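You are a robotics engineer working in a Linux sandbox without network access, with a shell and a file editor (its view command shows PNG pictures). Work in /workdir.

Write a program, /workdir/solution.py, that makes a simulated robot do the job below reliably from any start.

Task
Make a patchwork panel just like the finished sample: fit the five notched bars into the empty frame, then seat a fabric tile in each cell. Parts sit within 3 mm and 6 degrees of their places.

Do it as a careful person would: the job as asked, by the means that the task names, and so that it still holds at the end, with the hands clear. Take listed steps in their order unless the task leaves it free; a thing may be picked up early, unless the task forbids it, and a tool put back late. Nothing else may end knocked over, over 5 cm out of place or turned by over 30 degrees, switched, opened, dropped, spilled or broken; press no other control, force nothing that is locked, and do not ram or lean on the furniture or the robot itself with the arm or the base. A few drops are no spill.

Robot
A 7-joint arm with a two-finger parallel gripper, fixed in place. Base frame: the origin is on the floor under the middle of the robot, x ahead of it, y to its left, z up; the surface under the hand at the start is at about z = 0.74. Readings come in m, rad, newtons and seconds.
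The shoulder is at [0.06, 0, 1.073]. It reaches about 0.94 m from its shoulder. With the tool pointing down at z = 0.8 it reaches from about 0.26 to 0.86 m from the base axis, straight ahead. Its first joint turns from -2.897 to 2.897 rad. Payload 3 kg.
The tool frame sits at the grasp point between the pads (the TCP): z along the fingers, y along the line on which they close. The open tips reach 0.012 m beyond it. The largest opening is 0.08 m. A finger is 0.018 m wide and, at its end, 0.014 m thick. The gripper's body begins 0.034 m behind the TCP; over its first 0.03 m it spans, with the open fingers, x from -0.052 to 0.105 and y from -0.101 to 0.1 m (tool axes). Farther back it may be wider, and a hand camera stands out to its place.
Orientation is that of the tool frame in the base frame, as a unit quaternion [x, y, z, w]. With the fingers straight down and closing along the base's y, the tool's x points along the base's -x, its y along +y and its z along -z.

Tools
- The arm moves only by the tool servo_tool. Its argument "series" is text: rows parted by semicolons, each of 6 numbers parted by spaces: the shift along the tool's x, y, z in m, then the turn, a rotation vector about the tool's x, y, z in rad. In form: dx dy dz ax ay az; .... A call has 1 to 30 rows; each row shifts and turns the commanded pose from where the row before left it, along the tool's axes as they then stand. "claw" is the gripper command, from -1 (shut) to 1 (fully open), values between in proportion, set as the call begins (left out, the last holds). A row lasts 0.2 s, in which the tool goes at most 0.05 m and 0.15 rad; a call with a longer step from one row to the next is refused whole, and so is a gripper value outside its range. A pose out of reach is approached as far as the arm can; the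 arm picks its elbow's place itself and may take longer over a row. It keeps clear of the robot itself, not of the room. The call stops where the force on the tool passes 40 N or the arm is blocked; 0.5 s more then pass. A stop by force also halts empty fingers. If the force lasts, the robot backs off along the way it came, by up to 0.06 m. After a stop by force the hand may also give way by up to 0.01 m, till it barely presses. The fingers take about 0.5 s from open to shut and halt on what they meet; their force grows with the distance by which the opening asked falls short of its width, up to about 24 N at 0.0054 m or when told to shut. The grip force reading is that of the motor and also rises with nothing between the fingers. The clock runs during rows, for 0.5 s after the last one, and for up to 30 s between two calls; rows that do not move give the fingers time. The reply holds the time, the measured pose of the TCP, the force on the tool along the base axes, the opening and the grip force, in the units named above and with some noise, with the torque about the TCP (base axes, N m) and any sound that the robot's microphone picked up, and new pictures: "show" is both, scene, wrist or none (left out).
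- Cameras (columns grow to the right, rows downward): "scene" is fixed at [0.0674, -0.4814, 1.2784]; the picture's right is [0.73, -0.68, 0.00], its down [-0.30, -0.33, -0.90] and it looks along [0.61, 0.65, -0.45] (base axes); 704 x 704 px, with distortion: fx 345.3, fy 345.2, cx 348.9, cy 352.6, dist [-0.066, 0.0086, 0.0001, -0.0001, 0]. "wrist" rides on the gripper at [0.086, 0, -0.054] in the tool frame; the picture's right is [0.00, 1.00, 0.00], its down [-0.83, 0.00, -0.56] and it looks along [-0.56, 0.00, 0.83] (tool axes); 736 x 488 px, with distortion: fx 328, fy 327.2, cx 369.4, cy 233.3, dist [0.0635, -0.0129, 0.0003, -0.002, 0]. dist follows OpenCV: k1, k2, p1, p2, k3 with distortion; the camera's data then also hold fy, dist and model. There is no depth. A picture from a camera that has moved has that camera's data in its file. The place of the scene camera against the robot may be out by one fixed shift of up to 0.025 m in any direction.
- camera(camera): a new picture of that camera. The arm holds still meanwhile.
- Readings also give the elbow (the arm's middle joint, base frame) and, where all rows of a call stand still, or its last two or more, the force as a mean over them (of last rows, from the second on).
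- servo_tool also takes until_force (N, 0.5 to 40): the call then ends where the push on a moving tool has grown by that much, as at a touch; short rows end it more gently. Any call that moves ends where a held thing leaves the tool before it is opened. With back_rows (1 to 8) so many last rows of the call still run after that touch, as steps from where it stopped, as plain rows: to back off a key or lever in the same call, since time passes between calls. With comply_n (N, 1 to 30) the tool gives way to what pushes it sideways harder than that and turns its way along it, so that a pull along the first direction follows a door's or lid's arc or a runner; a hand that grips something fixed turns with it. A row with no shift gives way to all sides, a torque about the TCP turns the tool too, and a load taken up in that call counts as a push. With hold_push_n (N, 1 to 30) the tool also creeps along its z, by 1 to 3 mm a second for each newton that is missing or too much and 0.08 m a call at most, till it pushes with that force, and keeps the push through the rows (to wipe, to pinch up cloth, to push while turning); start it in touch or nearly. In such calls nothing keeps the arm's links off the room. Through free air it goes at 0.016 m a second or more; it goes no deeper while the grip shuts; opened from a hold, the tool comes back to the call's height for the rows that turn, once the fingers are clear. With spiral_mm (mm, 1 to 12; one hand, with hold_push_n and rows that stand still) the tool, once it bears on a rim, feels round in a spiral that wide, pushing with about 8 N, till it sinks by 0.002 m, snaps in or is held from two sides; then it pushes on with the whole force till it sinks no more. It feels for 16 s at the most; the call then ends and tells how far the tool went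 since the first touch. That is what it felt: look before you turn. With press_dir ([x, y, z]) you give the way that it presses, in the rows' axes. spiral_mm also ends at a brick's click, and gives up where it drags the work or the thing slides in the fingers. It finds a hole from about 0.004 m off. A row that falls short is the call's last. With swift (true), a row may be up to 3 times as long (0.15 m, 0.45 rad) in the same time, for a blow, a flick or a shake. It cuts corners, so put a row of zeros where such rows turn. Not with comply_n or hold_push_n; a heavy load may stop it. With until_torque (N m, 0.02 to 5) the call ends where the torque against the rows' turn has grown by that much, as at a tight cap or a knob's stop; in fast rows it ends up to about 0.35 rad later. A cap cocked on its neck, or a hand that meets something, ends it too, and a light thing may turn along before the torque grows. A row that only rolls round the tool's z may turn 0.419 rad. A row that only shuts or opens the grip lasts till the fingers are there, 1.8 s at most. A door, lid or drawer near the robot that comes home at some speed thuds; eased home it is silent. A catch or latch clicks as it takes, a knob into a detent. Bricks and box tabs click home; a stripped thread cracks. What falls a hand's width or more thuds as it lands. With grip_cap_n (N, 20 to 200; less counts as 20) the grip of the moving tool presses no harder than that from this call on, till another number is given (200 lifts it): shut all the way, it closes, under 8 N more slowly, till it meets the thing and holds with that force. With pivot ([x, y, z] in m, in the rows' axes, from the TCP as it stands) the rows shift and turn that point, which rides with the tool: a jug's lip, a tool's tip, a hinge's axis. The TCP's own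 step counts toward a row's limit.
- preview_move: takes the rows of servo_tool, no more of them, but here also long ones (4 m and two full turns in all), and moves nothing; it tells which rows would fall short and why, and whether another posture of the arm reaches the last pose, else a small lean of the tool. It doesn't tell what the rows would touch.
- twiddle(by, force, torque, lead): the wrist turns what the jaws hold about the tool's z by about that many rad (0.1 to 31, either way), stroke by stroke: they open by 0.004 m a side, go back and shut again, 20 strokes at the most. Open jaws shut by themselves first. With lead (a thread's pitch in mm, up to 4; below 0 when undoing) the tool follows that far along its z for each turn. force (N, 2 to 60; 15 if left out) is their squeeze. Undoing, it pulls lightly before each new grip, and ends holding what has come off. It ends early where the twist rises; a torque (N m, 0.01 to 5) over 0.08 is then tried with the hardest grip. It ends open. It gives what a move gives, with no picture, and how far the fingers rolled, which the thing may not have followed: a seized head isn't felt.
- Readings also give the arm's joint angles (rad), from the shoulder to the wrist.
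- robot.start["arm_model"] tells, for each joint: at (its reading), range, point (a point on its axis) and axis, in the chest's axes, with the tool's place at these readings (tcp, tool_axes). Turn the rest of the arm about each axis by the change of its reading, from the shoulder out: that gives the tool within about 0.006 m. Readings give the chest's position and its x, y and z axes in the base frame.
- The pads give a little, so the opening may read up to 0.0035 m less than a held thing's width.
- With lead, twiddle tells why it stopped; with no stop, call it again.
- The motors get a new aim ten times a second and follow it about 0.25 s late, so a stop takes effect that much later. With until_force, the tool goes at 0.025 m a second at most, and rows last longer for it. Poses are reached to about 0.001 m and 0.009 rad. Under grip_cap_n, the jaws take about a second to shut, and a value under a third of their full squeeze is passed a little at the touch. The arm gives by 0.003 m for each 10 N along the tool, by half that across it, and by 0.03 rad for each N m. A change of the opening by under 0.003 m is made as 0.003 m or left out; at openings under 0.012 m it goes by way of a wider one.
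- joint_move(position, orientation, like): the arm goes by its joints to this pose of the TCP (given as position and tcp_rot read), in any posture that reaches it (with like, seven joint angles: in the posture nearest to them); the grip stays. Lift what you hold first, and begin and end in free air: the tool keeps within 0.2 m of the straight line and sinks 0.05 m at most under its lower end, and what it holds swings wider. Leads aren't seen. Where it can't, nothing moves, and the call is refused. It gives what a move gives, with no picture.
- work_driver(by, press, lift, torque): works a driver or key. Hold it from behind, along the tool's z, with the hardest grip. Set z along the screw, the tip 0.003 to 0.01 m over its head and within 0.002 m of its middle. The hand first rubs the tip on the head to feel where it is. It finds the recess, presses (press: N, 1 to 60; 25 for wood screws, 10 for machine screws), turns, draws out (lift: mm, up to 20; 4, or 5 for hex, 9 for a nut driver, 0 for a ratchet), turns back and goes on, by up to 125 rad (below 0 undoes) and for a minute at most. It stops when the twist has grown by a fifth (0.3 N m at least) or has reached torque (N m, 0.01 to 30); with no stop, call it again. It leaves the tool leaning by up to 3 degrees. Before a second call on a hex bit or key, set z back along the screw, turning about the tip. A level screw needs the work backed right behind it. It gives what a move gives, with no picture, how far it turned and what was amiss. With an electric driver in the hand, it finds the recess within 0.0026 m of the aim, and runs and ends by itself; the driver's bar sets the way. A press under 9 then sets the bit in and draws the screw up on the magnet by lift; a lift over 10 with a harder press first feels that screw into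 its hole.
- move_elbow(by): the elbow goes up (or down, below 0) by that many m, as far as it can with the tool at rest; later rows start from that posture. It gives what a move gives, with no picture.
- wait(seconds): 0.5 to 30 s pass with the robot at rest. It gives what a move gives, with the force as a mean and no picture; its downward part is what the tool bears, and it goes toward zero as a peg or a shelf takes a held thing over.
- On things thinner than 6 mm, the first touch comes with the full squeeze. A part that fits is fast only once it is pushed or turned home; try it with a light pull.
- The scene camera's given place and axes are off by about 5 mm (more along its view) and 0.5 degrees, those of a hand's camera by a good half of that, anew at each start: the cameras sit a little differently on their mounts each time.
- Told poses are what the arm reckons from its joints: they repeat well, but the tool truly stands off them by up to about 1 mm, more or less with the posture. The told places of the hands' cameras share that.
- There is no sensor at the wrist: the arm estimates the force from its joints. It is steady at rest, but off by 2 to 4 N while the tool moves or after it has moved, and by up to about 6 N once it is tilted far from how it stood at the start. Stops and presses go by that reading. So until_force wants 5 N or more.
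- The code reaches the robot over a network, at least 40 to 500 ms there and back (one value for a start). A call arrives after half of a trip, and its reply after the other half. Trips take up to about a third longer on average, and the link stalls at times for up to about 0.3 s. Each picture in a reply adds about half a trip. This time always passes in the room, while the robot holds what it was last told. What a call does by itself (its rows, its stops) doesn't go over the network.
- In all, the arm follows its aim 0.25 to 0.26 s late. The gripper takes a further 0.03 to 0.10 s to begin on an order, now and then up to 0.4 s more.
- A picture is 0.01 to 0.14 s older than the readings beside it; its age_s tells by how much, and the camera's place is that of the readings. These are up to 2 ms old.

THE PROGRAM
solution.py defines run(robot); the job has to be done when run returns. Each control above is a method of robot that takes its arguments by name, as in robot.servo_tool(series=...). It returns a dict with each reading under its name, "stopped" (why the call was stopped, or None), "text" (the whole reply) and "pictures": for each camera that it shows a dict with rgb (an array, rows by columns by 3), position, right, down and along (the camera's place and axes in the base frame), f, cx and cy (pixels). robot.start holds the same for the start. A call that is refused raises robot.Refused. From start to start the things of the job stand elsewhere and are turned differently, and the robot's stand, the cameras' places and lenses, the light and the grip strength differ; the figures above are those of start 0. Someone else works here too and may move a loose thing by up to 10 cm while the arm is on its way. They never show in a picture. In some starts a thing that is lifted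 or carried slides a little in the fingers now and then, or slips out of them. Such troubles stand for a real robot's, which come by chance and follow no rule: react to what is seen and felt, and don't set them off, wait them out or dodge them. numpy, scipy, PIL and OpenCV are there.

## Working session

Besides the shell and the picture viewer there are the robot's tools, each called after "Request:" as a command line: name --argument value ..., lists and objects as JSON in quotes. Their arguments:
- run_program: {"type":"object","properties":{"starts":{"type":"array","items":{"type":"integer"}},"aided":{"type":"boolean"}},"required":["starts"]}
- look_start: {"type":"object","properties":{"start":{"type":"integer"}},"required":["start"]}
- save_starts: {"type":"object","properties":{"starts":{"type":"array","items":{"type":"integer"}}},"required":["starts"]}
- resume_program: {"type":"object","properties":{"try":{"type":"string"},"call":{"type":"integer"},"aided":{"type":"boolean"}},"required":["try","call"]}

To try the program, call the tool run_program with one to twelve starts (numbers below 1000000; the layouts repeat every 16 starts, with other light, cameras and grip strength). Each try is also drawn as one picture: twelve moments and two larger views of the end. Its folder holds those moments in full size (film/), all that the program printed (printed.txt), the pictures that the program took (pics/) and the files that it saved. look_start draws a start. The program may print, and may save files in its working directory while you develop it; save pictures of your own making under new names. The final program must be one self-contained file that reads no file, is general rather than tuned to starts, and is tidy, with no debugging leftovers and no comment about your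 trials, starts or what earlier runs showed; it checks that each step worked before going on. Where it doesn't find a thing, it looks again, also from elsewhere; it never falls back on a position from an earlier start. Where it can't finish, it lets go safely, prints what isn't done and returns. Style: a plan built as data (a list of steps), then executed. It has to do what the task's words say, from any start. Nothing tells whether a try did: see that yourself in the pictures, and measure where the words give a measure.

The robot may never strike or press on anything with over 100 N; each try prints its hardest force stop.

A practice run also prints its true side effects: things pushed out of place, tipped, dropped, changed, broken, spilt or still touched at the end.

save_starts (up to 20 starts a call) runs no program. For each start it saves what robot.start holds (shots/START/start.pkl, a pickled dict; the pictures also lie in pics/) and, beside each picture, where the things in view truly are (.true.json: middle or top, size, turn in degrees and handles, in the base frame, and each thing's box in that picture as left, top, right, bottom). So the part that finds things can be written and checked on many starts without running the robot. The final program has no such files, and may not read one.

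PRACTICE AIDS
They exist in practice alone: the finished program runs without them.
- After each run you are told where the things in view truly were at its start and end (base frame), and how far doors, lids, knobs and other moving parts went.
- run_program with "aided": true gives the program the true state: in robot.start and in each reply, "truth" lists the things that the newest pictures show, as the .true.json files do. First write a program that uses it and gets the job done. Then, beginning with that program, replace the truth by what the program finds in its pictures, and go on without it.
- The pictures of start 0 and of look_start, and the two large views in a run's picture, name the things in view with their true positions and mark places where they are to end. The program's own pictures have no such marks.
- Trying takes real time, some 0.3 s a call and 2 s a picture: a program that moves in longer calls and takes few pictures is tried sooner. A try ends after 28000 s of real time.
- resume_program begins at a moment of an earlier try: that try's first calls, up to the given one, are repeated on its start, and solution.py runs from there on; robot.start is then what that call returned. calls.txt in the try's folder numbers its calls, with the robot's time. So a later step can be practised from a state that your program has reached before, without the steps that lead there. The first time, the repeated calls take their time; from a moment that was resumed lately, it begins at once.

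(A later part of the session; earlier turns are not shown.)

```bash
cd /workdir && cat src/e_scene.py src/f_arm.py
```

```text
# ------------------------------------------------------------ finding things

def likeness(*materials, partly=()):
    """For each material, how much it speaks for a probe's being in the right place."""
    scores = np.zeros(HIDDEN + 1)
    scores[list(partly)], scores[list(materials)], scores[HIDDEN] = 0.6, 1.0, 0.55
    return scores


def outline_points(length, width, z, count):
    share = np.linspace(-0.5, 0.5, count)
    return np.r_[grid(share * length, (-width / 2, width / 2), z), grid((-length / 2, length / 2), share[1:-1] * width, z)]


class Template:
    """Groups of probe points on and around a thing, each with the materials that it should show."""

    def __init__(self, groups, yaws, step, seeds, accept, leeway=ON_TABLE):
        self.yaws, self.step, self.seeds, self.accept, self.leeway = yaws, step, seeds, accept, leeway
        self.points = np.concatenate([points for points, _ in groups])
        self.likeness = np.concatenate([np.tile(scores, (len(points), 1)) for points, scores in groups])
        self.weights = np.concatenate([np.full(len(points), 1 / len(points)) for points, _ in groups])

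    def scores(self, view, materials, places, stride=1):
        """How well the thing would fit the picture at each place (x, y, yaw), from 0 to 1."""
        x, y, z = self.points[::stride].T
        c, s = np.cos(places[:, 2:]), np.sin(places[:, 2:])
        points = np.stack(np.broadcast_arrays(places[:, :1] + c * x - s * y, places[:, 1:2] + s * x + c * y, TABLE_Z + z), -1)
        matches = self.likeness[::stride][np.arange(len(x)), view.sample(materials, points)]
        return matches @ self.weights[::stride] / self.weights[::stride].sum()

    def best_place(self, view, screens):
        """The best score in this view, with its pose."""
        materials = view.materials(screens)
        spots = grid(np.arange(0.15, 1.05, self.step), np.arange(-0.8, 0.8, self.step), [TABLE_Z + self.points[0, 2]])
        spots = spots[view.faces(spots) | (self.seeds is None)]
        spots = spots[np.isin(view.sample(materials, spots), self.seeds or range(HIDDEN))]
        if not len(spots):
            return 0.0, np.eye(4)
        places = np.c_[np.repeat(spots[:, :2], len(self.yaws), 0), np.tile(self.yaws, len(spots))]
        for stride, keep in ((13, 3000), (1, 1)):
            scores = np.concatenate([self.scores(view, materials, part, stride)
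                                     for part in np.array_split(places, 1 + len(places) // 20000)])
            places = places[np.argsort(-scores)[:keep]]
        places = places + grid(*[np.linspace(-1, 1, 9)] * 3) * (self.step, self.step, self.yaws[1] - self.yaws[0])
        scores = self.scores(view, materials, places)
        x, y, yaw = places[scores > scores.max() - 0.004].mean(0)
        return scores.max(), flat_pose(x, y, TABLE_Z, yaw)


def cell_pose(column, row):
    """A tile's place, seen from the frame."""
    return flat_pose((column - (COLUMNS - 1) / 2) * PITCH, (row - (ROWS - 1) / 2) * PITCH, FRAME_FLOOR)


def make_templates():
    bare, dark, wood = likeness(TABLE), likeness(DARK, partly=[WOOD, CREAM]), likeness(WOOD, partly=[DARK, CREAM])
    fabric, solid = likeness(RED, YELLOW, BLUE, CREAM, partly=[WOOD, DARK, OTHER]), likeness(*range(DARK, HIDDEN))
    half_turn, across = np.radians(np.arange(-90, 90, 6)), np.linspace(-0.5, 0.5, 5)
    rim = outline_points(FRAME_LENGTH - 0.014, FRAME_WIDTH - 0.014, [FRAME_HEIGHT], 14)
    cells = np.concatenate([apply(cell_pose(*cell), grid((-0.012, 0.012), (-0.012, 0.012), [TILE_BROW]))
                            for cell in grid(range(COLUMNS), range(ROWS))])
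    templates = {
        "easel": Template([(apply(PANEL_ON_EASEL, cells), fabric), (apply(PANEL_ON_EASEL, rim[rim[:, 1] > -0.08]), dark),
                           (grid([0.008], np.linspace(-0.11, 0.11, 12), [0.035]), wood),
                           (apply(PANEL_ON_EASEL, grid(lattice_lines(COLUMNS), across * 0.1, [FRAME_HEIGHT])), wood)],
                          np.radians(np.arange(-60, 61, 6)), 0.012, None, 0.8, ANYWHERE / 2),
        "frame": Template([(cells, solid), (rim, dark),
                           (outline_points(FRAME_LENGTH + 0.04, FRAME_WIDTH + 0.04, [0.012], 12), bare)],
                          half_turn, 0.01, list(range(DARK, HIDDEN)), 0.83, NEAR_TABLE),
        "rack": Template([(grid(across * 0.1, across * 0.15, [RACK_PLATE]), wood),
                          (outline_points(RACK_WIDTH - 0.008, RACK_LENGTH - 0.008, [RACK_PLATE], 12), wood),
                          (outline_points(RACK_WIDTH + 0.03, RACK_LENGTH + 0.03, [0.01], 12), bare)],
                         half_turn, 0.008, [WOOD, DARK], 0.8),
        "red": Template([(outline_points(0.043, 0.043, (0.002, 0.02), 4), fabric),
                         (grid(across * 0.03, across * 0.03, [TILE_BROW]), fabric),
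                         (outline_points(0.078, 0.078, [0.012], 6), bare)],
                        np.radians(np.arange(-45, 45, 10)), 0.005, [RED, YELLOW, BLUE, CREAM], 0.8)}
    for kind, length in BAR_LENGTH.items():
        along = np.linspace(-0.48, 0.48, 20) * length
        ends = grid((-1, 1), (-1, 0, 1), [1]) * (length / 2, 0.002, 0.006)
        templates[kind] = Template([(grid(along, [0], (0.004, 0.007)), wood), (ends * (0.95, 1, 1), wood),
                                    (grid(along, (-0.018, 0.018), [0.007]), bare), (ends * (1.15, 1, 1), bare)],
                                   np.radians(np.arange(-90, 90, 2.5)), 0.004, [WOOD], 0.8, NEAR_TABLE)
    return {**dict.fromkeys(TILE_KINDS, templates["red"]), **templates}


TEMPLATES = make_templates()


def read_tile(matrix, views, screens=NOTHING):
    """The kind of the tile at this pose and the pose turned to suit it, or (None, pose)."""
    spots = grid(*[np.linspace(-0.019, 0.019, 10)] * 2, [TILE_BROW + 0.001])
    seen = np.array([view.sample(view.materials(screens), apply(matrix, spots)) for view in views])
    visible = (seen != HIDDEN).sum(0)
    if (visible > 0).mean() < 0.7:
        return None, matrix
    spots, seen, visible = spots[visible > 0], seen[:, visible > 0], visible[visible > 0]
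    red, yellow, blue, pale = (np.isin(seen, materials).sum(0) / visible
                               for materials in (RED, YELLOW, BLUE, (CREAM, WOOD, DARK, OTHER)))
    scores = [(share.mean(), kind, 0) for share, kind in zip((red, yellow, blue), TILE_KINDS)]
    for turns in range(4):
        side = spots @ flat_pose(0, 0, 0, turns * QUARTER)[:3, :3] @ (1, 1, 0)
        scores.append((min(blue[side > 0.002].mean(), pale[side < -0.002].mean()), "two-colour", turns))
    score, kind, turns = max(scores)
    return (kind if score > 0.5 else None), matrix @ flat_pose(0, 0, 0, turns * QUARTER)


def bounds_of(bodies):
    """Few boxes that cover the bodies, to screen them off in a picture."""
    groups = []
    for body in bodies:
        boxes = body.shape.boxes
        if body.kind != "easel":
            corners = boxes.lattice().reshape(-1, 3)
            boxes = Boxes.spanning(np.c_[corners.min(0), corners.max(0)])
        groups.append(boxes.moved(body.pose).grown(0.002))
    return Boxes.joined(groups)


class Scene:
    """What stands on the table, kept up to date from each look at it."""

    def __init__(self):
        self.bodies = []

    def all_of(self, *kinds):
        return [body for body in self.bodies if body.kind in kinds]

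    def besides(self, *bodies):
        return [body for body in self.bodies if body not in bodies]

    def update(self, views, *measured):
        """Measure the known things again, forget those that have left, and add new ones."""
        for body in self.besides(*measured):
            if body.seat is None and not body.held and not self.confirm(body, views):
                self.bodies.remove(body)
        if not self.all_of("rack"):
            self.bodies = [body for body in self.bodies if not body.is_racked]
        for kind in ("easel", "frame", "rack"):
            if not self.all_of(kind):
                self.discover(kind, views)
        for frame in self.all_of("frame"):
            self.set_frame(frame.pose)
        for rack in self.all_of("rack"):
            for slot in range(-2, 3):
                self.read_slot(rack, slot, views)
        for kind in (*BAR_LENGTH, TILE_KINDS[0]):
            while self.discover(kind, views):
                pass

    def set_frame(self, matrix):
        """Move the frame, with the parts in it, to this pose; it looks the same from both ends."""
        placed = [body for body in self.bodies if body.seat is not None]
        if placed and abs(wrap(yaw_of(matrix @ placed[0].seat) - yaw_of(placed[0].pose))) > QUARTER:
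            matrix = matrix @ flat_pose(0, 0, 0, np.pi)
        self.all_of("frame")[0].pose = matrix
        for body in placed:
            body.pose = matrix @ body.seat

    def facing(self, body, views, least=0.5):
        """The views that show much of the body from a useful side, the best one first."""
        points, rated = apply(body.pose, body.shape.point), []
        screens = boxes_of([easel for easel in self.all_of("easel") if easel is not body])
        for view in views:
            share = view.shows(points, screens).mean()
            if share > least and (body.kind == "easel" or view.faces(body.pose[:3, 3])):
                rated.append((np.linalg.norm(view.camera[:3, 3] - body.pose[:3, 3]) / share ** 2, view))
        return [view for _, view in sorted(rated, key=lambda item: item[0])]

    def measure(self, body, view):
        """Fit the body to the picture; returns whether it is there."""
        trial, others = Body(body.kind, body.pose), boxes_of(self.besides(body))
        search_pose(trial, [view], others, np.array([0.02 if body.is_bar else 0.005, 0.005, 0, 0, 0, 0.05]))
        if refine_pose(trial, [view], others, TEMPLATES[body.kind].leeway) < 0.6:
            return False
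        if body.kind in TILE_KINDS and read_tile(trial.pose, [view])[0] != body.kind:
            return False
        body.pose = levelled(trial.pose, body.pose[2, 3])
        return True

    def confirm(self, body, views):
        """False if the pictures show that the body is not where it was."""
        if body.kind == "easel":
            return True
        for view in self.facing(body, views, 0.9)[:1]:
            return self.measure(body, view)
        inside = body.shape.boxes.moved(body.pose).grown(-0.003).lattice(3).reshape(-1, 3)
        seen = np.concatenate([view.sample(view.materials(NOTHING), inside) for view in views])
        return np.sum(seen == TABLE) < 0.3 * np.sum(seen != HIDDEN) + 5

    def discover(self, kind, views):
        """Add the thing of this kind that best explains what is left in the pictures."""
        known = [body for body in self.bodies if not body.held and (kind != "frame" or body.seat is None)]
        template, screens = TEMPLATES[kind], bounds_of(known)
        accept = 0.92 if len(self.all_of(kind)) >= BAR_COUNT.get(kind, np.inf) else template.accept
        for _ in range(3):
            score, matrix = max((template.best_place(view, screens) for view in views), key=lambda found: found[0])
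            if score < accept:
                break
            body, others = Body(kind, matrix), boxes_of(known)
            near, share = self.facing(body, views), 0.0
            for view in near[:3]:
                body.pose = matrix
                share = fit_pose(body, view, others, template.leeway, max(template.step, 0.008), template.yaws[1] - template.yaws[0])
                if share > 0.5:
                    break
            if share > 0.5 and kind in TILE_KINDS:
                body.kind, body.pose = read_tile(body.pose, near[:2])
            if share > 0.5 and body.kind:
                body.pose = levelled(body.pose, TABLE_Z)
                self.bodies.append(body)
                return True
            screens = Boxes.joined([screens, bounds_of([Body(kind, matrix)])])
        return False

    def read_slot(self, rack, slot, views):
        """Tell from how far wood runs along a slot of the rack whether a new bar lies in it."""
        seat, views = rack.pose @ flat_pose(0, slot * RACK_PITCH, RACK_SEAT), self.facing(rack, views)
        if any(body.is_bar and not body.held and np.linalg.norm(body.xy - seat[:2, 3]) < RACK_PITCH / 2 for body in self.bodies):
            return
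        outward, ends = np.arange(0.07, 0.15, 0.001), {}
        for view, side in itertools.product(views, (-1, 1)):
            seen = view.sample(view.materials(NOTHING), apply(seat, grid(side * outward, [0], [BAR_HEIGHT / 2])))
            beyond = np.argmax(~np.isin(seen, (WOOD, DARK, CREAM)))
            if seen[beyond] in (TABLE, OTHER):
                ends[side] = min(ends.get(side, 1), outward[beyond])
        length = 2 * np.mean(list(ends.values())) if ends else 0
        if length > BAR_LENGTH["short"] - 0.004:
            bar = Body("long" if length > BAR_LENGTH["long"] - 0.01 else "short", seat)
            views, others = self.facing(bar, views)[:1], boxes_of(self.bodies)
            if views:
                search_pose(bar, views, others, np.array([0.015, 0.002, 0, 0, 0, 0]))
                if refine_pose(bar, views, others, ON_TABLE) > 0.5:
                    self.bodies.append(bar)


# ----------------------------------------------------------------------- arm

SHOULDER = np.array([0.06, 0.0, 1.073])
ARM_SPAN, WRIST_LENGTH, WRIST_OFFSET = 0.7194, 0.207, 0.088
TURN_RANGE = np.radians([-105, 198])
DOWN = pose(rotation=np.diag([-1.0, 1.0, -1.0]))
# Paces: the longest shift and turn in one row.
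FAST, STEADY, SLOW, TOUCH = (0.045, 0.14), (0.021, 0.07), (0.004, 0.02), (0.002, 0.02)
FULL_OPENING, FINGER_TIP = 0.08, 0.012
MARGIN, SPARE_REACH = 0.013, 0.003


def hand_pose(position, yaw, lean=0.0, roll=0.0):
    """Fingers down and the camera looking toward yaw; a lean tips the fingers to the camera's side."""
    angles = np.stack(np.broadcast_arrays(yaw, lean, roll), -1)
    return pose(position, Rotation.from_euler("ZYX", angles).as_matrix()) @ DOWN


def to_polar(tool):
    """Radius, bearing, height, turn against the bearing, lean and roll."""
    x, y = tool[:2, 3] - SHOULDER[:2]
    yaw, lean, roll = Rotation.from_matrix((tool @ DOWN)[:3, :3]).as_euler("ZYX")
    bearing, middle = np.arctan2(y, x), TURN_RANGE.mean()
    return np.array([np.hypot(x, y), bearing, tool[2, 3], wrap(yaw - bearing - middle) + middle, lean, roll])


def from_polar(polar):
    radius, bearing, z, turn, lean, roll = polar
    return hand_pose((SHOULDER[0] + radius * np.cos(bearing), radius * np.sin(bearing), z), bearing + turn, lean, roll)


def raised(matrix, height):
    return pose((0, 0, height)) @ matrix


def spare_reach(tool):
    """How much farther the arm could stretch with the hand turned like this."""
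    along = tool[..., :3, 2]
    wrist = tool[..., :3, 3] - WRIST_LENGTH * along - SHOULDER
    return ARM_SPAN - np.hypot((wrist * along).sum(-1), np.linalg.norm(np.cross(wrist, along), axis=-1) - WRIST_OFFSET)


def reachable(tool, spare=SPARE_REACH):
    if spare_reach(tool) < spare:
        return False
    radius, _, _, turn, _, _ = to_polar(tool)
    return radius > 0.2 and TURN_RANGE[0] < turn < TURN_RANGE[1]


def hand_boxes(opening):
    return Boxes.joined([finger_boxes(opening), HAND.grown(0.004)])


def clearance(tools, carried, obstacles):
    """The least gap between what rides on the tool and the obstacles or the table."""
    boxes = Boxes.joined([carried.moved(tool) for tool in tools])
    return min(boxes.lattice()[..., 2].min() - TABLE_Z, boxes.gaps(obstacles).min(initial=1))


class Arm:
    """Moves the tool through poses in the base frame and keeps the latest readings."""

    def __init__(self, robot):
        self.robot, self.reply = robot, robot.start
        self.aim = self.tool
        self.opening = self.width

    @property
    def tool(self):
        return tool_pose(self.reply)

    @property
    def width(self):
        return self.reply["gripper_width"]

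    def servo(self, rows, **options):
        series = "; ".join(" ".join(f"{number:.6f}" for number in row) for row in rows)
        self.reply = self.robot.servo_tool(series=series, **options)
        return self.reply["stopped"] or "out of reach" in self.reply["text"]

    def follow(self, goals, pace=FAST, rest=0, **options):
        """Go straight from pose to pose; returns False if the move was cut short."""
        poses = [self.aim]
        for goal in goals:
            start, step = poses[-1], pose_twist(inverse(poses[-1]) @ goal)
            count = int(np.ceil(max(np.linalg.norm(step[:3]) / pace[0], np.linalg.norm(step[3:]) / pace[1], 1e-9)))
            poses += [start @ twist_pose(step * (k + 1) / count) for k in range(count)]
        rows = [pose_twist(inverse(a) @ b) for a, b in zip(poses, poses[1:])] + [np.zeros(6)] * rest
        for first in range(0, len(rows), 30):
            if self.servo(rows[first:first + 30], **options):
                self.aim = self.tool
                return False
        self.aim = poses[-1]
        return True

    def move(self, *goals, pace=FAST, **options):
        if not self.follow(goals, pace, **options):
            raise Trouble(f"the arm was stopped: {self.reply['stopped'] or 'out of reach'}")

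    def settle(self, goal, shift=0.0007, turn=0.008):
        """Trim the aim until the measured pose is near the goal."""
        for _ in range(3):
            error = pose_twist(inverse(self.tool) @ goal)
            if np.linalg.norm(error[:3]) < shift and np.linalg.norm(error[3:]) < turn:
                break
            self.move(self.aim @ twist_pose(error), pace=STEADY, rest=1)

    def lower(self, z, force):
        """Feel down toward this height; a touch counts only if the tool gets no farther after it."""
        for _ in range(3):
            before = self.tool[2, 3]
            if self.follow([raised(self.aim, z - before)], TOUCH, until_force=force) or self.tool[2, 3] > before - 0.0015:
                break

    def set_opening(self, opening):
        self.opening = opening
        self.servo([np.zeros(6)] * 2, claw=2 * opening / FULL_OPENING - 1)

    def rise(self, carried, obstacles):
        """Go straight up until what rides on the tool is clear of everything."""
        height = next((height for height in np.arange(0, 0.2, 0.005)
                       if clearance([raised(self.aim, height)], carried, obstacles) > MARGIN), 0)
        if height:
            self.move(raised(self.aim, height), pace=SLOW)

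    def travel(self, goal, carried, obstacles, pace):
        """Rise, cross above everything in the way, and come down on the goal."""
        self.rise(carried, obstacles)
        margin = np.clip(clearance([goal], carried, obstacles) - 0.001, 0, MARGIN)
        start, end = to_polar(self.aim), to_polar(goal)
        for lift, radius in itertools.product((0, 0.02, 0.05, 0.1, 0.17, 0.24), (0.9, 0.74, 0.62)):
            corners = np.array([start, start, end, end])
            corners[:, 2] = max(start[2], end[2], min(start[2], end[2]) + lift)
            corners[1:3, 0] = np.minimum(corners[1:3, 0], radius)
            route = []
            for a, b in zip(corners, corners[1:]):
                change = abs(b - a)
                count = np.ceil(max(np.hypot(change[0], change[1] * max(a[0], b[0])) / 0.04,
                                    (abs((b - a)[1] + (b - a)[3]) + change[4] + change[5]) / 0.13))
                route += [from_polar(polar) for polar in np.linspace(a, b, int(count), endpoint=False)]
            route.append(from_polar(corners[-1]))
            if min(map(spare_reach, route)) > 0.001 and clearance(route, carried, obstacles) > margin:
                self.move(*route, goal, pace=pace, rest=1)
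                if abs(self.reply["joint angles"][2]) > 0.5:
                    self.reply = self.robot.move_elbow(by=0.3)
                    self.aim = self.tool
                return
        raise Trouble("no free way there")
```

```bash
cd /workdir && cat src/g_grips.py
```

```text
# --------------------------------------------------------------------- grips

# A way to take a part: the tool's pose seen from the part before and after the jaws close
# (they may draw the part in and turn it), how far they open, and the width that they meet.
Grip = namedtuple("Grip", "before after opening width")
HOVER = 0.05
CUBE_TURNS = Rotation.create_group("O").as_matrix().round()


def release_opening(part):
    return part.size[1] + (0.01 if part.is_bar else 0.0055)


def turns(count):
    return [flat_pose(0, 0, 0, 2 * np.pi * k / count) for k in range(count)]


def symmetries(kind):
    """The turns after which a part looks as before."""
    return turns(2 if kind in BAR_LENGTH else 1 if kind == "two-colour" else 4)


def fitting_grips(part):
    """Upright grips by which the part can go straight into the frame, the safest first."""
    places = {"long": [(0, 0, 0.015)], "short": [(-0.005, 0, 0.015)]}.get(part.kind, [(0, 0, 0.02), (0, 0, 0.0265)])
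    for place, room in itertools.product(places, (0.016, 0.008)):
        hands = [turn @ hand_pose(place, 0) for turn in turns(2 if part.is_bar else 4)]
        yield [Grip(hand, hand, part.size[1] + room, part.size[1]) for hand in hands]


def footings(part):
    """Poses under the middle of the part as it lies, seen from the part, with its size along their axes."""
    upward = (part.pose[:3, :3] @ CUBE_TURNS)[:, 2, 2]
    for turn in CUBE_TURNS[upward > upward.max() - 1e-9]:
        size = abs(turn.T) @ part.size
        if size[1] < FULL_OPENING:
            yield pose(UP * part.size / 2, turn) @ pose(-UP * size / 2), size


def free_grip(part, footing, size, options):
    """The grip with these options (each from -1 to 1), and how far its fingers reach down the part's sides."""
    limits = (size[0] / 2 - 0.011, 0.026, 0.6 * size[2], 0.009, 0.85, 0.9, 0.5)
    place, drag, lift, pinch, swing, lean, roll = options * limits
    opening = min(size[1] + 0.016 - pinch + 0.04 * abs(swing) + 2 * abs(drag), FULL_OPENING)
    tips = 0.0016 + lift + 0.009 * abs(np.sin(lean)) + (opening / 2 + 0.014) * abs(np.sin(roll))
    height, stays_askew = (tips + size[2]) / 2, not part.is_bar
    shaft = pose(UP * ((height - tips) / np.cos(lean) / np.cos(roll) - FINGER_TIP))
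    before = hand_pose((place - drag * np.sin(swing), drag * np.cos(swing), height), swing, lean, roll)
    after = hand_pose((place, 0, height), stays_askew * swing, lean, stays_askew * roll)
    bite = size[2] - tips - (size[1] / 2 + abs(drag)) * abs(np.sin(roll))
    return Grip(footing @ before @ shaft, footing @ after @ shaft, opening, size[1]), bite


def shortfall(part, grip, obstacles):
    """How much reach or room is lacking for the open fingers, and for the part to follow them as they close."""
    tool = part.pose @ grip.before
    if not reachable(tool):
        return 0.05
    margins = [finger_boxes(grip.opening).moved(grip.before).gaps(part.shape.boxes).min() - 0.002,
               clearance([tool, raised(tool, 0.025)], hand_boxes(grip.opening), obstacles) - 0.0015]
    shift = tool @ inverse(grip.after) - part.pose
    rest, *sweep = (part.shape.boxes.moved(part.pose + share * shift) for share in np.linspace(0, 1, 5))
    margins.append(Boxes.joined(sweep).gaps(obstacles).min(initial=1) - rest.gaps(obstacles).min(initial=0) + 0.0015)
    return -np.minimum(margins, 0).sum()


def fetching_grip(part, obstacles):
    """The least awkward grip for a part that lies far off, askew or hemmed in, or None."""
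    def cost(options, footing, size):
        grip, bite = free_grip(part, footing, size, options)
        lack = max(0.28 * size[2] - bite, 0) + max(SPARE_REACH - spare_reach(part.pose @ grip.before), 0)
        lack = lack + 0.05 if lack else shortfall(part, grip, obstacles)
        return abs(options) @ (1, 0.7, 0.7, 0.3, 3, 0.8, 1.5) + 2000 * lack + 10 * (lack > 0)

    obstacles = obstacles.near(part.pose[:3, 3], 0.3)
    for seed, population in enumerate((6, 10, 10, 10, 10, 10)):
        found = []
        for footing in footings(part):
            best = differential_evolution(cost, [(-1, 1), (-1, 1), (0, 1), (0, 1), *[(-1, 1)] * 3], footing,
                                          popsize=population, maxiter=8 * population, seed=seed, polish=False)
            found.append((best.fun, free_grip(part, *footing, best.x)[0]))
        least, grip = min(found, key=lambda item: item[0])
        if least < 10:
            return grip
    return None


def release_height(part, tool, obstacles):
    """How far above the tool's pose the fingers have room to open."""
    boxes = hand_boxes(release_opening(part))
    return next((height for height in np.arange(0, 0.03, 0.0005)
                 if clearance([raised(tool, height)], boxes, obstacles) > 0.0008), 0.03)


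def misfit(part, actual, wanted):
    """How far the part's corners are off: sideways at the most, and the height of each."""
    corners = part.shape.boxes.lattice().reshape(-1, 3)
    offsets = apply(actual, corners) - apply(wanted, corners)
    return np.hypot(offsets[:, 0], offsets[:, 1]).max(), offsets[:, 2]
```

```bash
cd /workdir && cat src/h_work.py src/i_plan.py
```

```text
# ---------------------------------------------------------------------- work

# Poses that show the sample and the whole table: radius, bearing, height, turn, lean.
SURVEY = [(0.47, 38, 1.01, 0, 26), (0.47, 2, 1.01, 0, 26), (0.55, 2, 1.07, 0, -22), (0.47, -34, 1.01, 0, 26),
          (0.67, -32, 1.01, 180, 30), (0.67, -10, 1.01, 180, 30), (0.67, 14, 1.01, 180, 30), (0.67, 38, 1.01, 180, 30)]
# Heights of a part over its seat: just above the lattice, and safely between its walls.
MOUTH, ENTERED = BAR_HEIGHT + 0.003, BAR_HEIGHT - 0.005
PROUD = 0.003
BASELINE = 0.035


class Worker:
    """The eye, the arm and what they know of the table."""

    def __init__(self, robot):
        self.robot, self.arm, self.eye, self.scene = robot, Arm(robot), Eye(robot.start), Scene()
        self.held, self.grip, self.held_is_sure = None, None, False
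        self.stock = Counter(("easel", "frame"))

    @property
    def frame(self):
        frames = self.scene.all_of("frame")
        if not frames:
            raise Trouble("the frame is not in sight")
        return frames[0]

    def obstacles(self, *left_out):
        return boxes_of(self.scene.besides(*left_out))

    def carried(self):
        load = [self.held.shape.boxes.moved(self.held.pose)] if self.held else []
        return Boxes.joined([hand_boxes(self.arm.width), *load])

    def travel(self, goal):
        self.arm.travel(goal, self.carried(), self.obstacles(), STEADY if self.held else FAST)

    def effort(self, goal, start=None):
        start = self.arm.aim if start is None else start
        change = to_polar(goal) - to_polar(start)
        return abs(change[1] + change[3]) + np.linalg.norm(goal[:3, 3] - start[:3, 3]) / 0.3

    # ---- looking

    def picture(self):
        """Take a picture; a held part is measured in it, and then screened off."""
        self.arm.servo([np.zeros(6)], show="wrist")
        view = View(self.arm.reply, self.eye)
        if self.held:
            if not self.holding():
                raise Trouble("the part has slipped out")
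            self.held_is_sure = self.measure_held(view)
            view.fingers = Boxes.joined([view.fingers, self.held.shape.boxes.moved(self.held.pose).grown(0.001)])
        return view

    def survey(self):
        views = []
        for radius, bearing, z, turn, lean in SURVEY:
            self.travel(from_polar([radius, np.radians(bearing), z, np.radians(turn), np.radians(lean), 0]))
            views.append(self.picture())
        return views

    def lookouts(self, point, height):
        """Free poses from which the camera, this far above the point, looks down on it."""
        obstacles = self.obstacles()
        for yaw, lean in itertools.product(np.radians(np.arange(0, 360, 30)), np.radians([15, 30])):
            tool = hand_pose(point, yaw, lean)
            camera = tool @ self.eye.mount
            sight = camera[:3, :3] @ (0, -0.1, 1)
            tool[:3, 3] += point + sight * height / sight[2] - camera[:3, 3]
            if reachable(tool, 0.02) and clearance([tool], self.carried(), obstacles) > 0.02:
                yield tool

    def calibrate(self, views):
        """Look at the frame from all round, to learn how the camera sits on the hand."""
        tools = sorted(self.lookouts(self.frame.pose[:3, 3], 0.19), key=lambda tool: -to_polar(tool)[3])
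        views = self.scene.facing(self.frame, views)
        for index in np.linspace(0, len(tools) - 1, min(4, len(tools))).round().astype(int):
            self.travel(tools[index])
            views.append(self.picture())
        calibrate_mount(self.eye, self.frame, views, self.obstacles(self.frame))
        return views

    def explore(self):
        """Find everything on the table."""
        views = self.survey()
        self.eye.learn_tint(views)
        self.scene.bodies.clear()
        for kind in ("easel", "frame"):
            if not self.scene.discover(kind, views):
                raise Trouble(f"the {kind} was not found")
        views = list(dict.fromkeys(views + self.calibrate(views)))
        self.scene.bodies.clear()
        self.scene.update(views)

    def read_sample(self):
        """Returns {(column, row): (kind of tile, its seat in the frame)}."""
        easel, pattern = self.scene.all_of("easel")[0], {}
        for distance, aside in ((0.27, 0), (0.33, 0.05), (0.33, -0.05)):
            self.travel(easel.pose @ hand_pose((0.09 - distance, aside, 0.24), 0, -np.radians(25)))
            view = self.picture()
            fit_pose(easel, view, NOTHING, ANYWHERE / 2, 0.012)
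            panel = easel.pose @ PANEL_ON_EASEL
            for cell in itertools.product(range(COLUMNS), range(ROWS)):
                kind, matrix = read_tile(panel @ cell_pose(*cell), [view])
                if kind:
                    pattern.setdefault(cell, (kind, inverse(panel) @ matrix))
            if len(pattern) == COLUMNS * ROWS:
                return pattern
        raise Trouble("the sample could not be read")

    def scan(self, spot):
        """Pictures of the spot from above: one, and four from a little way round it."""
        shifts = [pose(shift) for shift in np.array([(0, 0, 0), (1, 0, 0), (0, 1, 0), (-1, 0, 0), (0, -1, 0)]) * BASELINE]
        for tool in sorted(self.lookouts(np.r_[spot, TABLE_Z], 0.23), key=self.effort):
            tools = [shift @ tool for shift in shifts]
            if all(map(reachable, tools)) and clearance(tools, self.carried(), self.obstacles()) > 0.02:
                views = []
                for stop in tools:
                    self.travel(stop)
                    views.append(self.picture())
                return views
        return []

    def missing(self):
        return self.stock - Counter(body.kind for body in self.scene.bodies)

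    def take_stock(self, spot):
        """While anything is missing, look for it: round the spot first, then all over the table."""
        if self.missing():
            for tool in sorted(self.lookouts(np.r_[spot, TABLE_Z], 0.27), key=self.effort)[:1]:
                self.travel(tool)
                self.scene.update([self.picture()])
        if self.missing():
            self.scene.update(self.survey())

    def measure_held(self, view):
        """Find where the part sits in the fingers now: it may have slid or tipped."""
        part, others = self.held, self.obstacles()
        axes, start = abs(part.pose[:3, :3].T), part.pose
        leeway = np.r_[axes @ (0.005, 0.001, 0.002), axes @ (0.004, 0.05, 0.01)]
        best = (refine_pose(part, [view], others, leeway), part.pose)
        trials = []
        for slide, tip in grid((0, -0.008, 0.008), (0, -0.1, 0.1, -0.2, 0.2, -0.35, 0.35, -0.5, 0.5)):
            if best[0] > 0.8 or (trials and trials[0][1] > 0.85):
                break
            part.pose = twist_pose(np.array([slide, 0, 0, 0, tip, 0])) @ start
            evidence = search_pose(part, [view], others, np.r_[axes @ (0.005, 0.001, 0.006), axes @ (0, 0.06, 0)])
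            trials.append((evidence, refine_pose(part, [view], others, leeway), part.pose))
        found = max(trials, key=lambda trial: trial[0] * trial[1], default=(0, 0, start))
        share, matrix = found[1:] if found[1] > best[0] + 0.15 else best
        part.pose = matrix if share > 0.55 else start
        return share > 0.55

    def measure_frame(self, view):
        frame = Body("frame", self.frame.pose)
        if fit_pose(frame, view, self.obstacles(self.frame), NEAR_TABLE, shift=0.004, turn=0.02) < 0.5:
            self.scene.bodies.remove(self.frame)
            raise Trouble("the frame is not where it was")
        self.scene.set_frame(levelled(frame.pose, TABLE_Z))
        return frame.pose

    def sight(self, seat):
        """Measure the held part and the frame in one picture; returns the part's pose and its seat's."""
        view = self.picture()
        if not self.held_is_sure:
            raise Trouble("the part cannot be made out in the fingers")
        return self.held.pose_in(view), self.measure_frame(view) @ seat

    # ---- handling

    def holding(self):
        return self.held is not None and self.arm.opening == 0 and self.arm.width > 0.5 * self.grip.width

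    def pick(self, part, grip):
        """Take the part and lift it."""
        arm = self.arm
        self.travel(raised(part.pose @ grip.before, HOVER + 0.01))
        arm.set_opening(grip.opening)
        view = self.picture()
        is_there = self.scene.measure(part, view)
        if not is_there:
            self.scene.bodies.remove(part)
        self.scene.update([view], part)
        if not is_there or part not in self.scene.bodies:
            raise Trouble("the part is not where it was")
        if shortfall(part, grip, self.obstacles(part)) > 0.001:
            raise Trouble("there is no room for the fingers")
        arm.move(raised(part.pose @ grip.before, 0.024), rest=1)
        arm.settle(raised(part.pose @ grip.before, 0.024))
        arm.move(raised(arm.aim, -0.024), pace=SLOW, until_force=10)
        arm.set_opening(0)
        if not 0.75 < arm.width / grip.width < 1.6:
            arm.set_opening(grip.opening)
            raise Trouble("the fingers did not close on the part")
        part.pose, part.held, self.held, self.grip = inverse(grip.after), True, part, grip
        arm.move(raised(arm.aim, 0.012), pace=SLOW)
        arm.move(raised(arm.aim, HOVER - 0.012), pace=STEADY)
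        self.picture()

    def let_go(self, opening):
        """Open the fingers and rise clear of the part; returns it."""
        part, self.held = self.held, None
        part.pose, part.held = self.arm.tool @ part.pose, False
        self.arm.set_opening(opening)
        self.arm.move(raised(self.arm.aim, 0.012), pace=SLOW)
        self.arm.move(raised(self.arm.aim, HOVER), pace=STEADY)
        return part

    def spread(self):
        return min(self.arm.width + 0.016, FULL_OPENING)

    def parking_places(self, obstacles):
        """Free places for the held part within easy reach, the handiest first."""
        part = self.held
        heading = yaw_of(self.arm.aim @ part.pose)
        places = [flat_pose(x, y, TABLE_Z, heading + turn)
                  for x, y, turn in grid(np.arange(0.36, 0.8, 0.025), np.arange(-0.42, 0.43, 0.025), np.radians(np.arange(-90, 91, 30)))
                  if 0.36 < np.hypot(x - SHOULDER[0], y) < 0.72]
        for place in sorted(places, key=lambda place: self.effort(place @ inverse(part.pose))):
            if self.can_park(place, obstacles):
                yield place

    def can_park(self, place, obstacles):
        part, tool = self.held, place @ inverse(self.held.pose)
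        boxes = part.shape.boxes.moved(place)
        return (boxes.lattice()[..., 0].min() > 0.3 and reachable(tool) and boxes.gaps(obstacles).min(initial=1) > 0.028
                and hand_boxes(self.spread()).moved(tool).gaps(obstacles).min(initial=1) > 0.008)

    def park(self, keep_free=NOTHING):
        """Set the held part down on a free spot of the table."""
        part, arm = self.held, self.arm
        for _ in range(3):
            place = next(self.parking_places(Boxes.joined([self.obstacles(), keep_free])), None)
            if place is None:
                break
            self.travel(raised(place @ inverse(part.pose), HOVER))
            self.scene.update([self.picture()])
            if self.can_park(place, self.obstacles()):
                tool = place @ inverse(part.pose)
                arm.move(raised(tool, 0.008), pace=STEADY)
                arm.follow([raised(tool, -0.002)], TOUCH, until_force=6)
                self.let_go(self.spread()).pose = place
                self.scene.update([self.picture()])
                return
        raise Trouble("there is no free spot for the part")

    def way_in(self, part, seat):
        """The best grip and turn of the seat by which the part can be fitted from where it lies, if any."""
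        obstacles = self.obstacles(part)
        for grips in fitting_grips(part):
            ways = []
            for grip, turn in itertools.product(grips, symmetries(part.kind)):
                start, end = part.pose @ grip.before, self.frame.pose @ seat @ turn @ grip.after
                if reachable(end) and not shortfall(part, grip, obstacles):
                    height = release_height(part, end, obstacles)
                    if height < BAR_HEIGHT - 0.0025:
                        ways.append((500 * height + self.effort(start) + self.effort(end, start), grip, seat @ turn))
            if ways:
                return min(ways, key=lambda way: way[0])[1:]
        return None

    def fetch(self, part, keep_free=NOTHING):
        """Bring a part that cannot be taken upright to a free spot, or first a loose one that is in the way."""
        grip = fetching_grip(part, self.obstacles(part))
        if grip:
            self.pick(part, grip)
            self.park(keep_free)
            return
        loose = [body for body in self.scene.all_of(*BAR_LENGTH, *TILE_KINDS) if body.seat is None and body is not part]
        grip = fetching_grip(part, self.obstacles(part, *loose)) if keep_free is NOTHING else None
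        in_the_way = [body for body in loose if grip and shortfall(part, grip, boxes_of([body]))]
        if not in_the_way:
            raise Trouble("the part cannot be reached")
        self.fetch(in_the_way[0], hand_boxes(grip.opening).moved(part.pose @ grip.before).grown(0.03))

    def line_up(self, seat):
        """Bring the held part to just above its seat."""
        arm = self.arm
        for gain in (1, 0.7, 0.6, 0.5):
            actual, wanted = self.sight(seat)
            aside, heights = misfit(self.held, actual, raised(wanted, MOUTH))
            if aside < 0.0006 and abs(heights).max() < 0.002:
                break
            step = pose_twist(inverse(actual) @ raised(wanted, MOUTH))
            arm.move(arm.aim @ self.held.pose @ twist_pose(gain * step) @ inverse(self.held.pose), pace=SLOW, until_force=10)

    def insert(self, seat):
        """Lower the held part into its seat as far as the fingers can follow, and let go."""
        part, arm = self.held, self.arm
        self.travel(raised(self.frame.pose @ seat @ inverse(part.pose), HOVER - FRAME_FLOOR))
        for force in (10, 10, 13, 16):
            self.line_up(seat)
            above, tool = arm.aim, self.frame.pose @ seat @ inverse(part.pose)
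            height = release_height(part, tool, self.obstacles())
            arm.lower(tool[2, 3] + height, force)
            if arm.tool[2, 3] - tool[2, 3] < max(height + 0.0012, ENTERED) or not self.holding():
                self.let_go(release_opening(part)).seat = seat
                self.scene.set_frame(self.frame.pose)
                return
            arm.move(above, pace=SLOW)
        raise Trouble("the part does not go in")

    def press(self, part):
        """Press the part home with the shut fingers, rubbing if need be, and feel that it is level."""
        arm, top = self.arm, BAR_HEIGHT if part.is_bar else TILE_HEIGHT
        tool = hand_pose(part.pose[:3, 3] + (top + FINGER_TIP) * UP, yaw_of(arm.aim @ DOWN))
        arm.set_opening(0)
        arm.move(raised(tool, 0.02), pace=STEADY)
        arm.follow([raised(tool, -0.005)], TOUCH, until_force=9)
        if arm.tool[2, 3] - tool[2, 3] > PROUD:
            arm.lower(tool[2, 3] - 0.005, 9)
        if arm.tool[2, 3] - tool[2, 3] > PROUD:
            circle = [arm.aim @ pose((0.002 * np.cos(angle), 0.002 * np.sin(angle), 0)) for angle in np.arange(0, 12.6, 0.7)]
            arm.follow([*circle, arm.aim], SLOW, hold_push_n=8)
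        proud = arm.tool[2, 3] - tool[2, 3]
        arm.aim = arm.tool
        arm.move(raised(tool, HOVER), pace=STEADY)
        if abs(proud) > PROUD:
            self.scene.bodies.remove(part)
            raise Trouble(f"the part is not seated: it is {proud * 1000:.0f} mm off in height")

    def recover(self):
        """After trouble: find whatever has gone astray, and get the hand free."""
        spot = self.arm.tool[:2, 3]
        if self.held and not self.holding():
            self.scene.bodies, self.held = self.scene.besides(self.held), None
        self.arm.rise(self.carried(), self.obstacles())
        self.take_stock(spot)
        if self.held:
            self.park()

    def nearest(self, kind):
        loose = [part for part in self.scene.all_of(kind) if part.seat is None]
        if not loose:
            raise Trouble("no such part is in sight")
        return min(loose, key=lambda part: np.hypot(*(part.xy - SHOULDER[:2])))

    def fit(self, kind, seat):
        """Put a part of this kind into this seat of the frame."""
        for _ in range(3):
            part = self.nearest(kind)
            way = self.way_in(part, seat)
            if way:
                self.pick(part, way[0])
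                self.insert(way[1])
                self.press(part)
                return
            self.fetch(part)
        raise Trouble("the part cannot be brought to its seat")


# ---------------------------------------------------------------------- plan

Step = namedtuple("Step", "name kind seat")
ATTEMPTS = 5


def make_plan(pattern):
    """Long bars, short bars across them, then the tiles, in an order that leaves the fingers room."""
    plan = [Step(f"long bar {n}", "long", flat_pose(0, y, FRAME_FLOOR))
            for n, y in enumerate(lattice_lines(ROWS), 1)]
    plan += [Step(f"short bar {n}", "short", flat_pose(x, 0, FRAME_FLOOR, QUARTER))
             for n, x in enumerate(lattice_lines(COLUMNS), 1)]
    for column, row in sorted(pattern, key=lambda cell: (cell[1] % 2, cell[0] % 2)):
        kind, seat = pattern[column, row]
        plan.append(Step(f"{kind} tile in row {row + 1}, column {column + 1}", kind, seat))
    return plan


def persist(worker, name, action, *arguments):
    """Do the action, and after any trouble set things straight and try again."""
    for attempt in range(ATTEMPTS):
        try:
            if attempt:
                worker.recover()
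            return action(*arguments)
        except Trouble as trouble:
            print(f"{name}: {trouble}")
    raise Trouble(f"gave up on: {name}")


def run(robot):
    worker = Worker(robot)
    persist(worker, "finding the parts", worker.explore)
    plan = make_plan(persist(worker, "reading the sample", worker.read_sample))
    worker.stock.update(step.kind for step in plan)
    for step in plan:
        persist(worker, step.name, worker.fit, step.kind, step.seat)
    worker.travel(min(worker.lookouts(worker.frame.pose[:3, 3], 0.25), key=worker.effort))
    worker.picture()
```

```bash
cd /workdir; cat dev/hook.py dev/x_drops.py dev/sum.sh dev/data.py dev/sub.py dev/final.py dev/pics.py
```

```text
# ---- development logging (not part of the final program)
import pickle as _pickle, traceback as _tb, time as _time
_run = run
_lines = []
_depth = [0]
def _show(m):
    return '[%.1f %.1f %.1f | %.0f %.0f %.0f]' % tuple(pose_twist(m) * 1000)
def _short(a):
    if isinstance(a, Body): return '%s(%.3f %.3f %.3f %.0f)' % (a.kind, *a.pose[:3, 3], np.degrees(yaw_of(a.pose)))
    if isinstance(a, Grip): return 'grip(%s o%.0f ypr%s)' % (np.round(a.before[:3, 3] * 1000), a.opening * 1000, np.round(Rotation.from_matrix((a.before @ DOWN)[:3, :3]).as_euler('ZYX', degrees=True)))
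    if isinstance(a, (str, bool, np.bool_)): return str(a)
    if isinstance(a, float): return '%.2f' % a
    return ''
def note(*a):
    _lines.append('%4d %s%s' % (len(LOG) - 1 if isinstance(LOG, list) else LOG.i, ' ' * _depth[0], ' '.join(map(str, a))))
    if ECHO: _print(_lines[-1])
ECHO = False
_print = print
def print(*a):
    note('!!', *a)
def _wrap(owner, name, after=None, before=True):
    f = owner[name] if isinstance(owner, dict) else getattr(owner, name, None)
    if f is None: return
    def g(*a, **k):
        if before: note(name, *filter(None, map(_short, a)))
        _depth[0] += 1
        try: r = f(*a, **k)
        finally: _depth[0] -= 1
        if after:
            t = after(r, *a)
            if t: note(name, '->', t)
        return r
    if isinstance(owner, dict): owner[name] = g
    else: setattr(owner, name, g)
for _n in ('fit', 'fetch', 'pick', 'park', 'insert', 'let_go', 'recover', 'take_stock', 'survey', 'explore', 'inspect'): _wrap(Worker, _n)
_shares = []
_wrap(globals(), 'refine_pose', lambda r, *a: _shares.append((r, a[0])), False)
_wrap(Worker, 'sight', lambda r, w, *a: '%.2f %.2f %s hand %s F%s' % (_shares[-2][0], _shares[-1][0], _show(inverse(r[1]) @ r[0]), _show(inverse(w._took) @ w.held.pose), w.arm.reply['force']), False)
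def _took(r, w, *a):
    if getattr(w, '_part', None) is not w.held or w._call != w._picks: w._took, w._part, w._call = w.held.pose, w.held, w._picks; return '%.2f w%.1f %s' % (_shares[-1][0], w.arm.width * 1000, _show(inverse(w._nominal) @ w.held.pose))
_wrap(Worker, 'measure_held', _took, False)
_pick = Worker.pick
def _pick2(w, part, grip):
    w._picks = getattr(w, '_picks', 0) + 1; w._nominal = inverse(grip.after)
    return _pick(w, part, grip)
Worker.pick = _pick2
_wrap(Worker, 'press')
_wrap(Arm, 'lower', lambda r, a, z, f: '%.1f' % ((a.tool[2, 3] - z) * 1000), False)
_update = Scene.update
def _update2(s, views, *a):
    old = list(s.bodies); _update(s, views, *a)
    gone, new = [b for b in old if b not in s.bodies], [b for b in s.bodies if b not in old]
    if gone or new: note('update gone', *map(_short, gone), 'new', *map(_short, new))
Scene.update = _update2
class _Logged:
    def __init__(s, robot):
        s._r = robot; s.start = robot.start; s.Refused = robot.Refused; s.log = [("start", {}, robot.start)]
    def __getattr__(s, name):
        def call(**k):
            try: r = getattr(s._r, name)(**k)
            except s._r.Refused as e:
                s.log.append((name, k, {"refused": str(e)})); raise
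            s.log.append((name, k, r))
            if r['stopped']: note('STOP', r['stopped'].replace('the force on the tool changed by as much as was asked', 'touch').split(';')[0][:80], r['force'], r['gripper_width'])
            return r
        return call
def _pack(log):
    out = []
    for n, k, r in log:
        if r.get('pictures'):
            r = dict(r, pictures={c: dict(p, rgb=cv2.imencode('.png', np.asarray(p['rgb']), [cv2.IMWRITE_PNG_COMPRESSION, 1])[1].tobytes()) for c, p in r['pictures'].items()})
        out.append((n, k, r))
    return out
def run(robot):
    global LOG
    logged = _Logged(robot); LOG = logged.log; t0 = _time.process_time()
    try: _run(logged)
    except Exception: print(_tb.format_exc()[-600:]); _print(_tb.format_exc()[-100:])
    finally:
        note('END clock', LOG[-1][2].get('clock'), 'cpu %.0f' % (_time.process_time() - t0))
        open('trace.txt', 'w').write('\n'.join(_lines) + '\n'); _pickle.dump(_pack(logged.log), open("log.pkl", "wb"))
# data gathering: drops parts at chosen places and scans them
import os
def _run(robot):
    w = Worker(robot); persist(w, 'x', w.explore); plan = make_plan(w.read_sample()); rng = np.random.default_rng(int(w.frame.xy[0] * 1e3))
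    data = []
    def drop(kind, where, z=0.05):
        part = w.nearest(kind)
        grip = next(g for G in fitting_grips(part) for g in G if not shortfall(part, g, w.obstacles(part)))
        w.pick(part, grip)
        tool = from_polar(np.r_[to_polar(pose(np.r_[where, 0.8]))[:2], TABLE_Z + z + grip.after[2, 3], rng.uniform(-1, 3), 0, 0])
        w.travel(tool); w.let_go(0.08); w.scene.bodies.remove(part); w.arm.set_opening(0)
        n = len(LOG); w.scan(where)
        data.append((kind, where, list(range(n, len(LOG))), [(b.kind, b.pose, b.seat) for b in w.scene.bodies]))
        _pickle.dump((w.eye.mount, w.eye.tint, data), open('drops.pkl', 'wb'))
    rack = w.scene.all_of('rack')[0]; mode = int(w.frame.xy[0] * 1e3) % 2
    try:
        for step in plan[:7 if mode else 2]: persist(w, step.name, w.fit, step.kind, step.seat)
        F = lambda x, y: apply(w.frame.pose, (x, y, 0))[:2]
        if mode:
            drop('blue', F(0.05, 0.03)); drop('two-colour', F(-0.06, -0.04), 0.06); drop('yellow', F(0.135, -0.05)); drop('red', apply(rack.pose, (0.05, 0, 0))[:2]); drop('two-colour', F(-0.08, 0.105))
        else:
            drop('short', apply(rack.pose, (0.02, 0.03, 0))[:2], 0.06); drop('short', F(0.02, 0.01)); drop('short', np.array([0.52, -0.05]), 0.06); drop('red', w.nearest('blue').xy + 0.02)
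    except (Trouble, StopIteration) as t: print('ended', t)
#!/bin/bash
# dev/sum.sh RUNNUMBER : troubles of each try
for d in /workdir/runs/$1_*; do echo "== $(basename $d) $(grep -c ' fit ' $d/trace.txt) fits, $(tail -1 $d/trace.txt)"; grep -E '!! ' $d/trace.txt | grep -v Traceback | sed 's/; the commanded.*//; s/the arm was stopped: //' | cut -c1-130 | head -${2:-6}; done
import sys,glob,pickle; sys.path.insert(0,'/workdir')
from lib import *
np.set_printoptions(precision=4,suppress=True,linewidth=170)
PAL=np.array([(255,0,255),(110,130,150),(70,40,30),(0,170,0),(240,240,220),(220,0,0),(240,200,0),(0,0,200)],'u1')
def survey(s):
    L=pickle.load(open(glob.glob(f'/workdir/runs/00[67]_start{s}/log.pkl')[0],'rb')); T={}
    for r in L:
        for t in r.get('truth',[]): T[(t['name'],tuple(t['centre']))]=t
    eye=Eye(L[0]); V=[View(r,eye) for r in L[1:] if 'wrist' in r['pictures']]
    eye.learn_tint(V[1:])
    return eye,V,list(T.values())
def tile_images(ims,cols,name='/tmp/a.png',sc=1):
    ims=[cv2.resize(i,None,fx=sc,fy=sc,interpolation=cv2.INTER_AREA) if sc!=1 else i for i in ims]
    h=max(i.shape[0] for i in ims);w=max(i.shape[1] for i in ims)
    m=np.zeros(((len(ims)+cols-1)//cols*h,cols*w,3),'u1')
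    for k,i in enumerate(ims): m[k//cols*h:k//cols*h+i.shape[0],k%cols*w:k%cols*w+i.shape[1]]=i
    cv2.imwrite(name,m[...,::-1])

NONE=Boxes.spanning([])
def logviews(run):
    L=pickle.load(open(f'/workdir/runs/{run}/log.pkl','rb')); eye=Eye(L[0])
    return eye,{i:View(r,eye) for i,r in enumerate(L) if 'wrist' in r['pictures']},L
def overlay(view,bodies,screens=NONE,sc=1,gamma=0.7,crop=None):
    im=(255*(np.asarray(view.picture['rgb'])/255.)**gamma).astype('u1')
    im=cv2.resize(im,None,fx=sc,fy=sc,interpolation=cv2.INTER_CUBIC)
    P=[]
    for b in bodies:
        others=Boxes.joined([screens]+[o.shape.boxes.moved(o.pose_in(view)) for o in bodies if o is not b])
        t=Trace(b,[view],others,lambda j:2); t.pixels=visible_edges(b,view,others)[1]; o,f=t.nearest_edges(); P.append(t.pixels)
        for p,oo,ff in zip(t.pixels,o,f):
            q=(p+0.5)*sc-0.5
            cv2.circle(im,(int(q[0]*16),int(q[1]*16)),14,(0,255,0) if ff and abs(oo)<1 else (255,0,255),-1,cv2.LINE_AA,4)
    if crop is not None:
        P=np.concatenate(P)*sc
        if len(P):
            lo=np.maximum(P.min(0)-crop,0).astype(int); hi=(P.max(0)+crop).astype(int); im=im[lo[1]:hi[1],lo[0]:hi[0]]
    return im
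def show(m): 
    t=pose_twist(m); return 'xyz %s rot(mrad) %s'%(np.round(t[:3]*1000,2),np.round(t[3:]*1000,1))

from replay import loadlog
def runviews(run,mount=None):
    L=loadlog(run); eye=Eye(L[0][2])
    V={i:View(r,eye) for i,(n,k,r) in enumerate(L) if i and 'wrist' in r.get('pictures',{})}
    vs=list(V.values())[:8]; eye.learn_tint(vs)
    sc=Scene(); sc.discover('frame',vs); fr=sc.bodies[0]
    calibrate_mount(eye,fr,sc.facing(fr,vs)+list(V.values())[8:12],NONE)
    return eye,V,L,fr
def sub(path, *pairs):
    s=open(path).read()
    for a,b in zip(pairs[::2],pairs[1::2]):
        assert s.count(a)==1,(path,a,s.count(a)); s=s.replace(a,b)
    open(path,'w').write(s)
def between(path, a, b, new):
    s=open(path).read(); i=s.index(a); j=s.index(b,i) if b else len(s)
    open(path,'w').write(s[:i]+new+s[j:])
# python3 dev/final.py RUNNO : the last wrist picture of each try
import sys; sys.path.insert(0,'dev')
from data import *
ims=[]
for d in sorted(glob.glob(f'runs/{sys.argv[1]}_*')):
    L=pickle.load(open(d+'/log.pkl','rb')); p=[r['pictures']['wrist']['rgb'] for n,k,r in L if 'wrist' in r.get('pictures',{})][-1]
    im=(255*(cv2.imdecode(np.frombuffer(p,'u1'),1)/255.)**.75).astype('u1')[:400,118:618].copy(); cv2.putText(im,d[5:],(5,20),0,.7,(0,255,0),2); ims.append(im)
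tile_images(ims,min(4,len(ims)),sc=.75)
# python3 dev/pics.py RUN i j k ... [scale] : pictures at (or just before) these calls
import sys; sys.path.insert(0,'dev')
from data import *
L=loadlog(sys.argv[1]); ims=[]; sc=1
for a in sys.argv[2:]:
    if '.' in a: sc=float(a); continue
    i=int(a)
    while 'wrist' not in L[i][2].get('pictures',{}): i-=1
    im=(255*(np.asarray(L[i][2]['pictures']['wrist']['rgb'])/255.)**.75).astype('u1'); cv2.putText(im,str(i),(5,20),0,.7,(0,255,0),2); ims.append(im)
tile_images(ims,2 if len(ims)<5 else 3,sc=sc)
```

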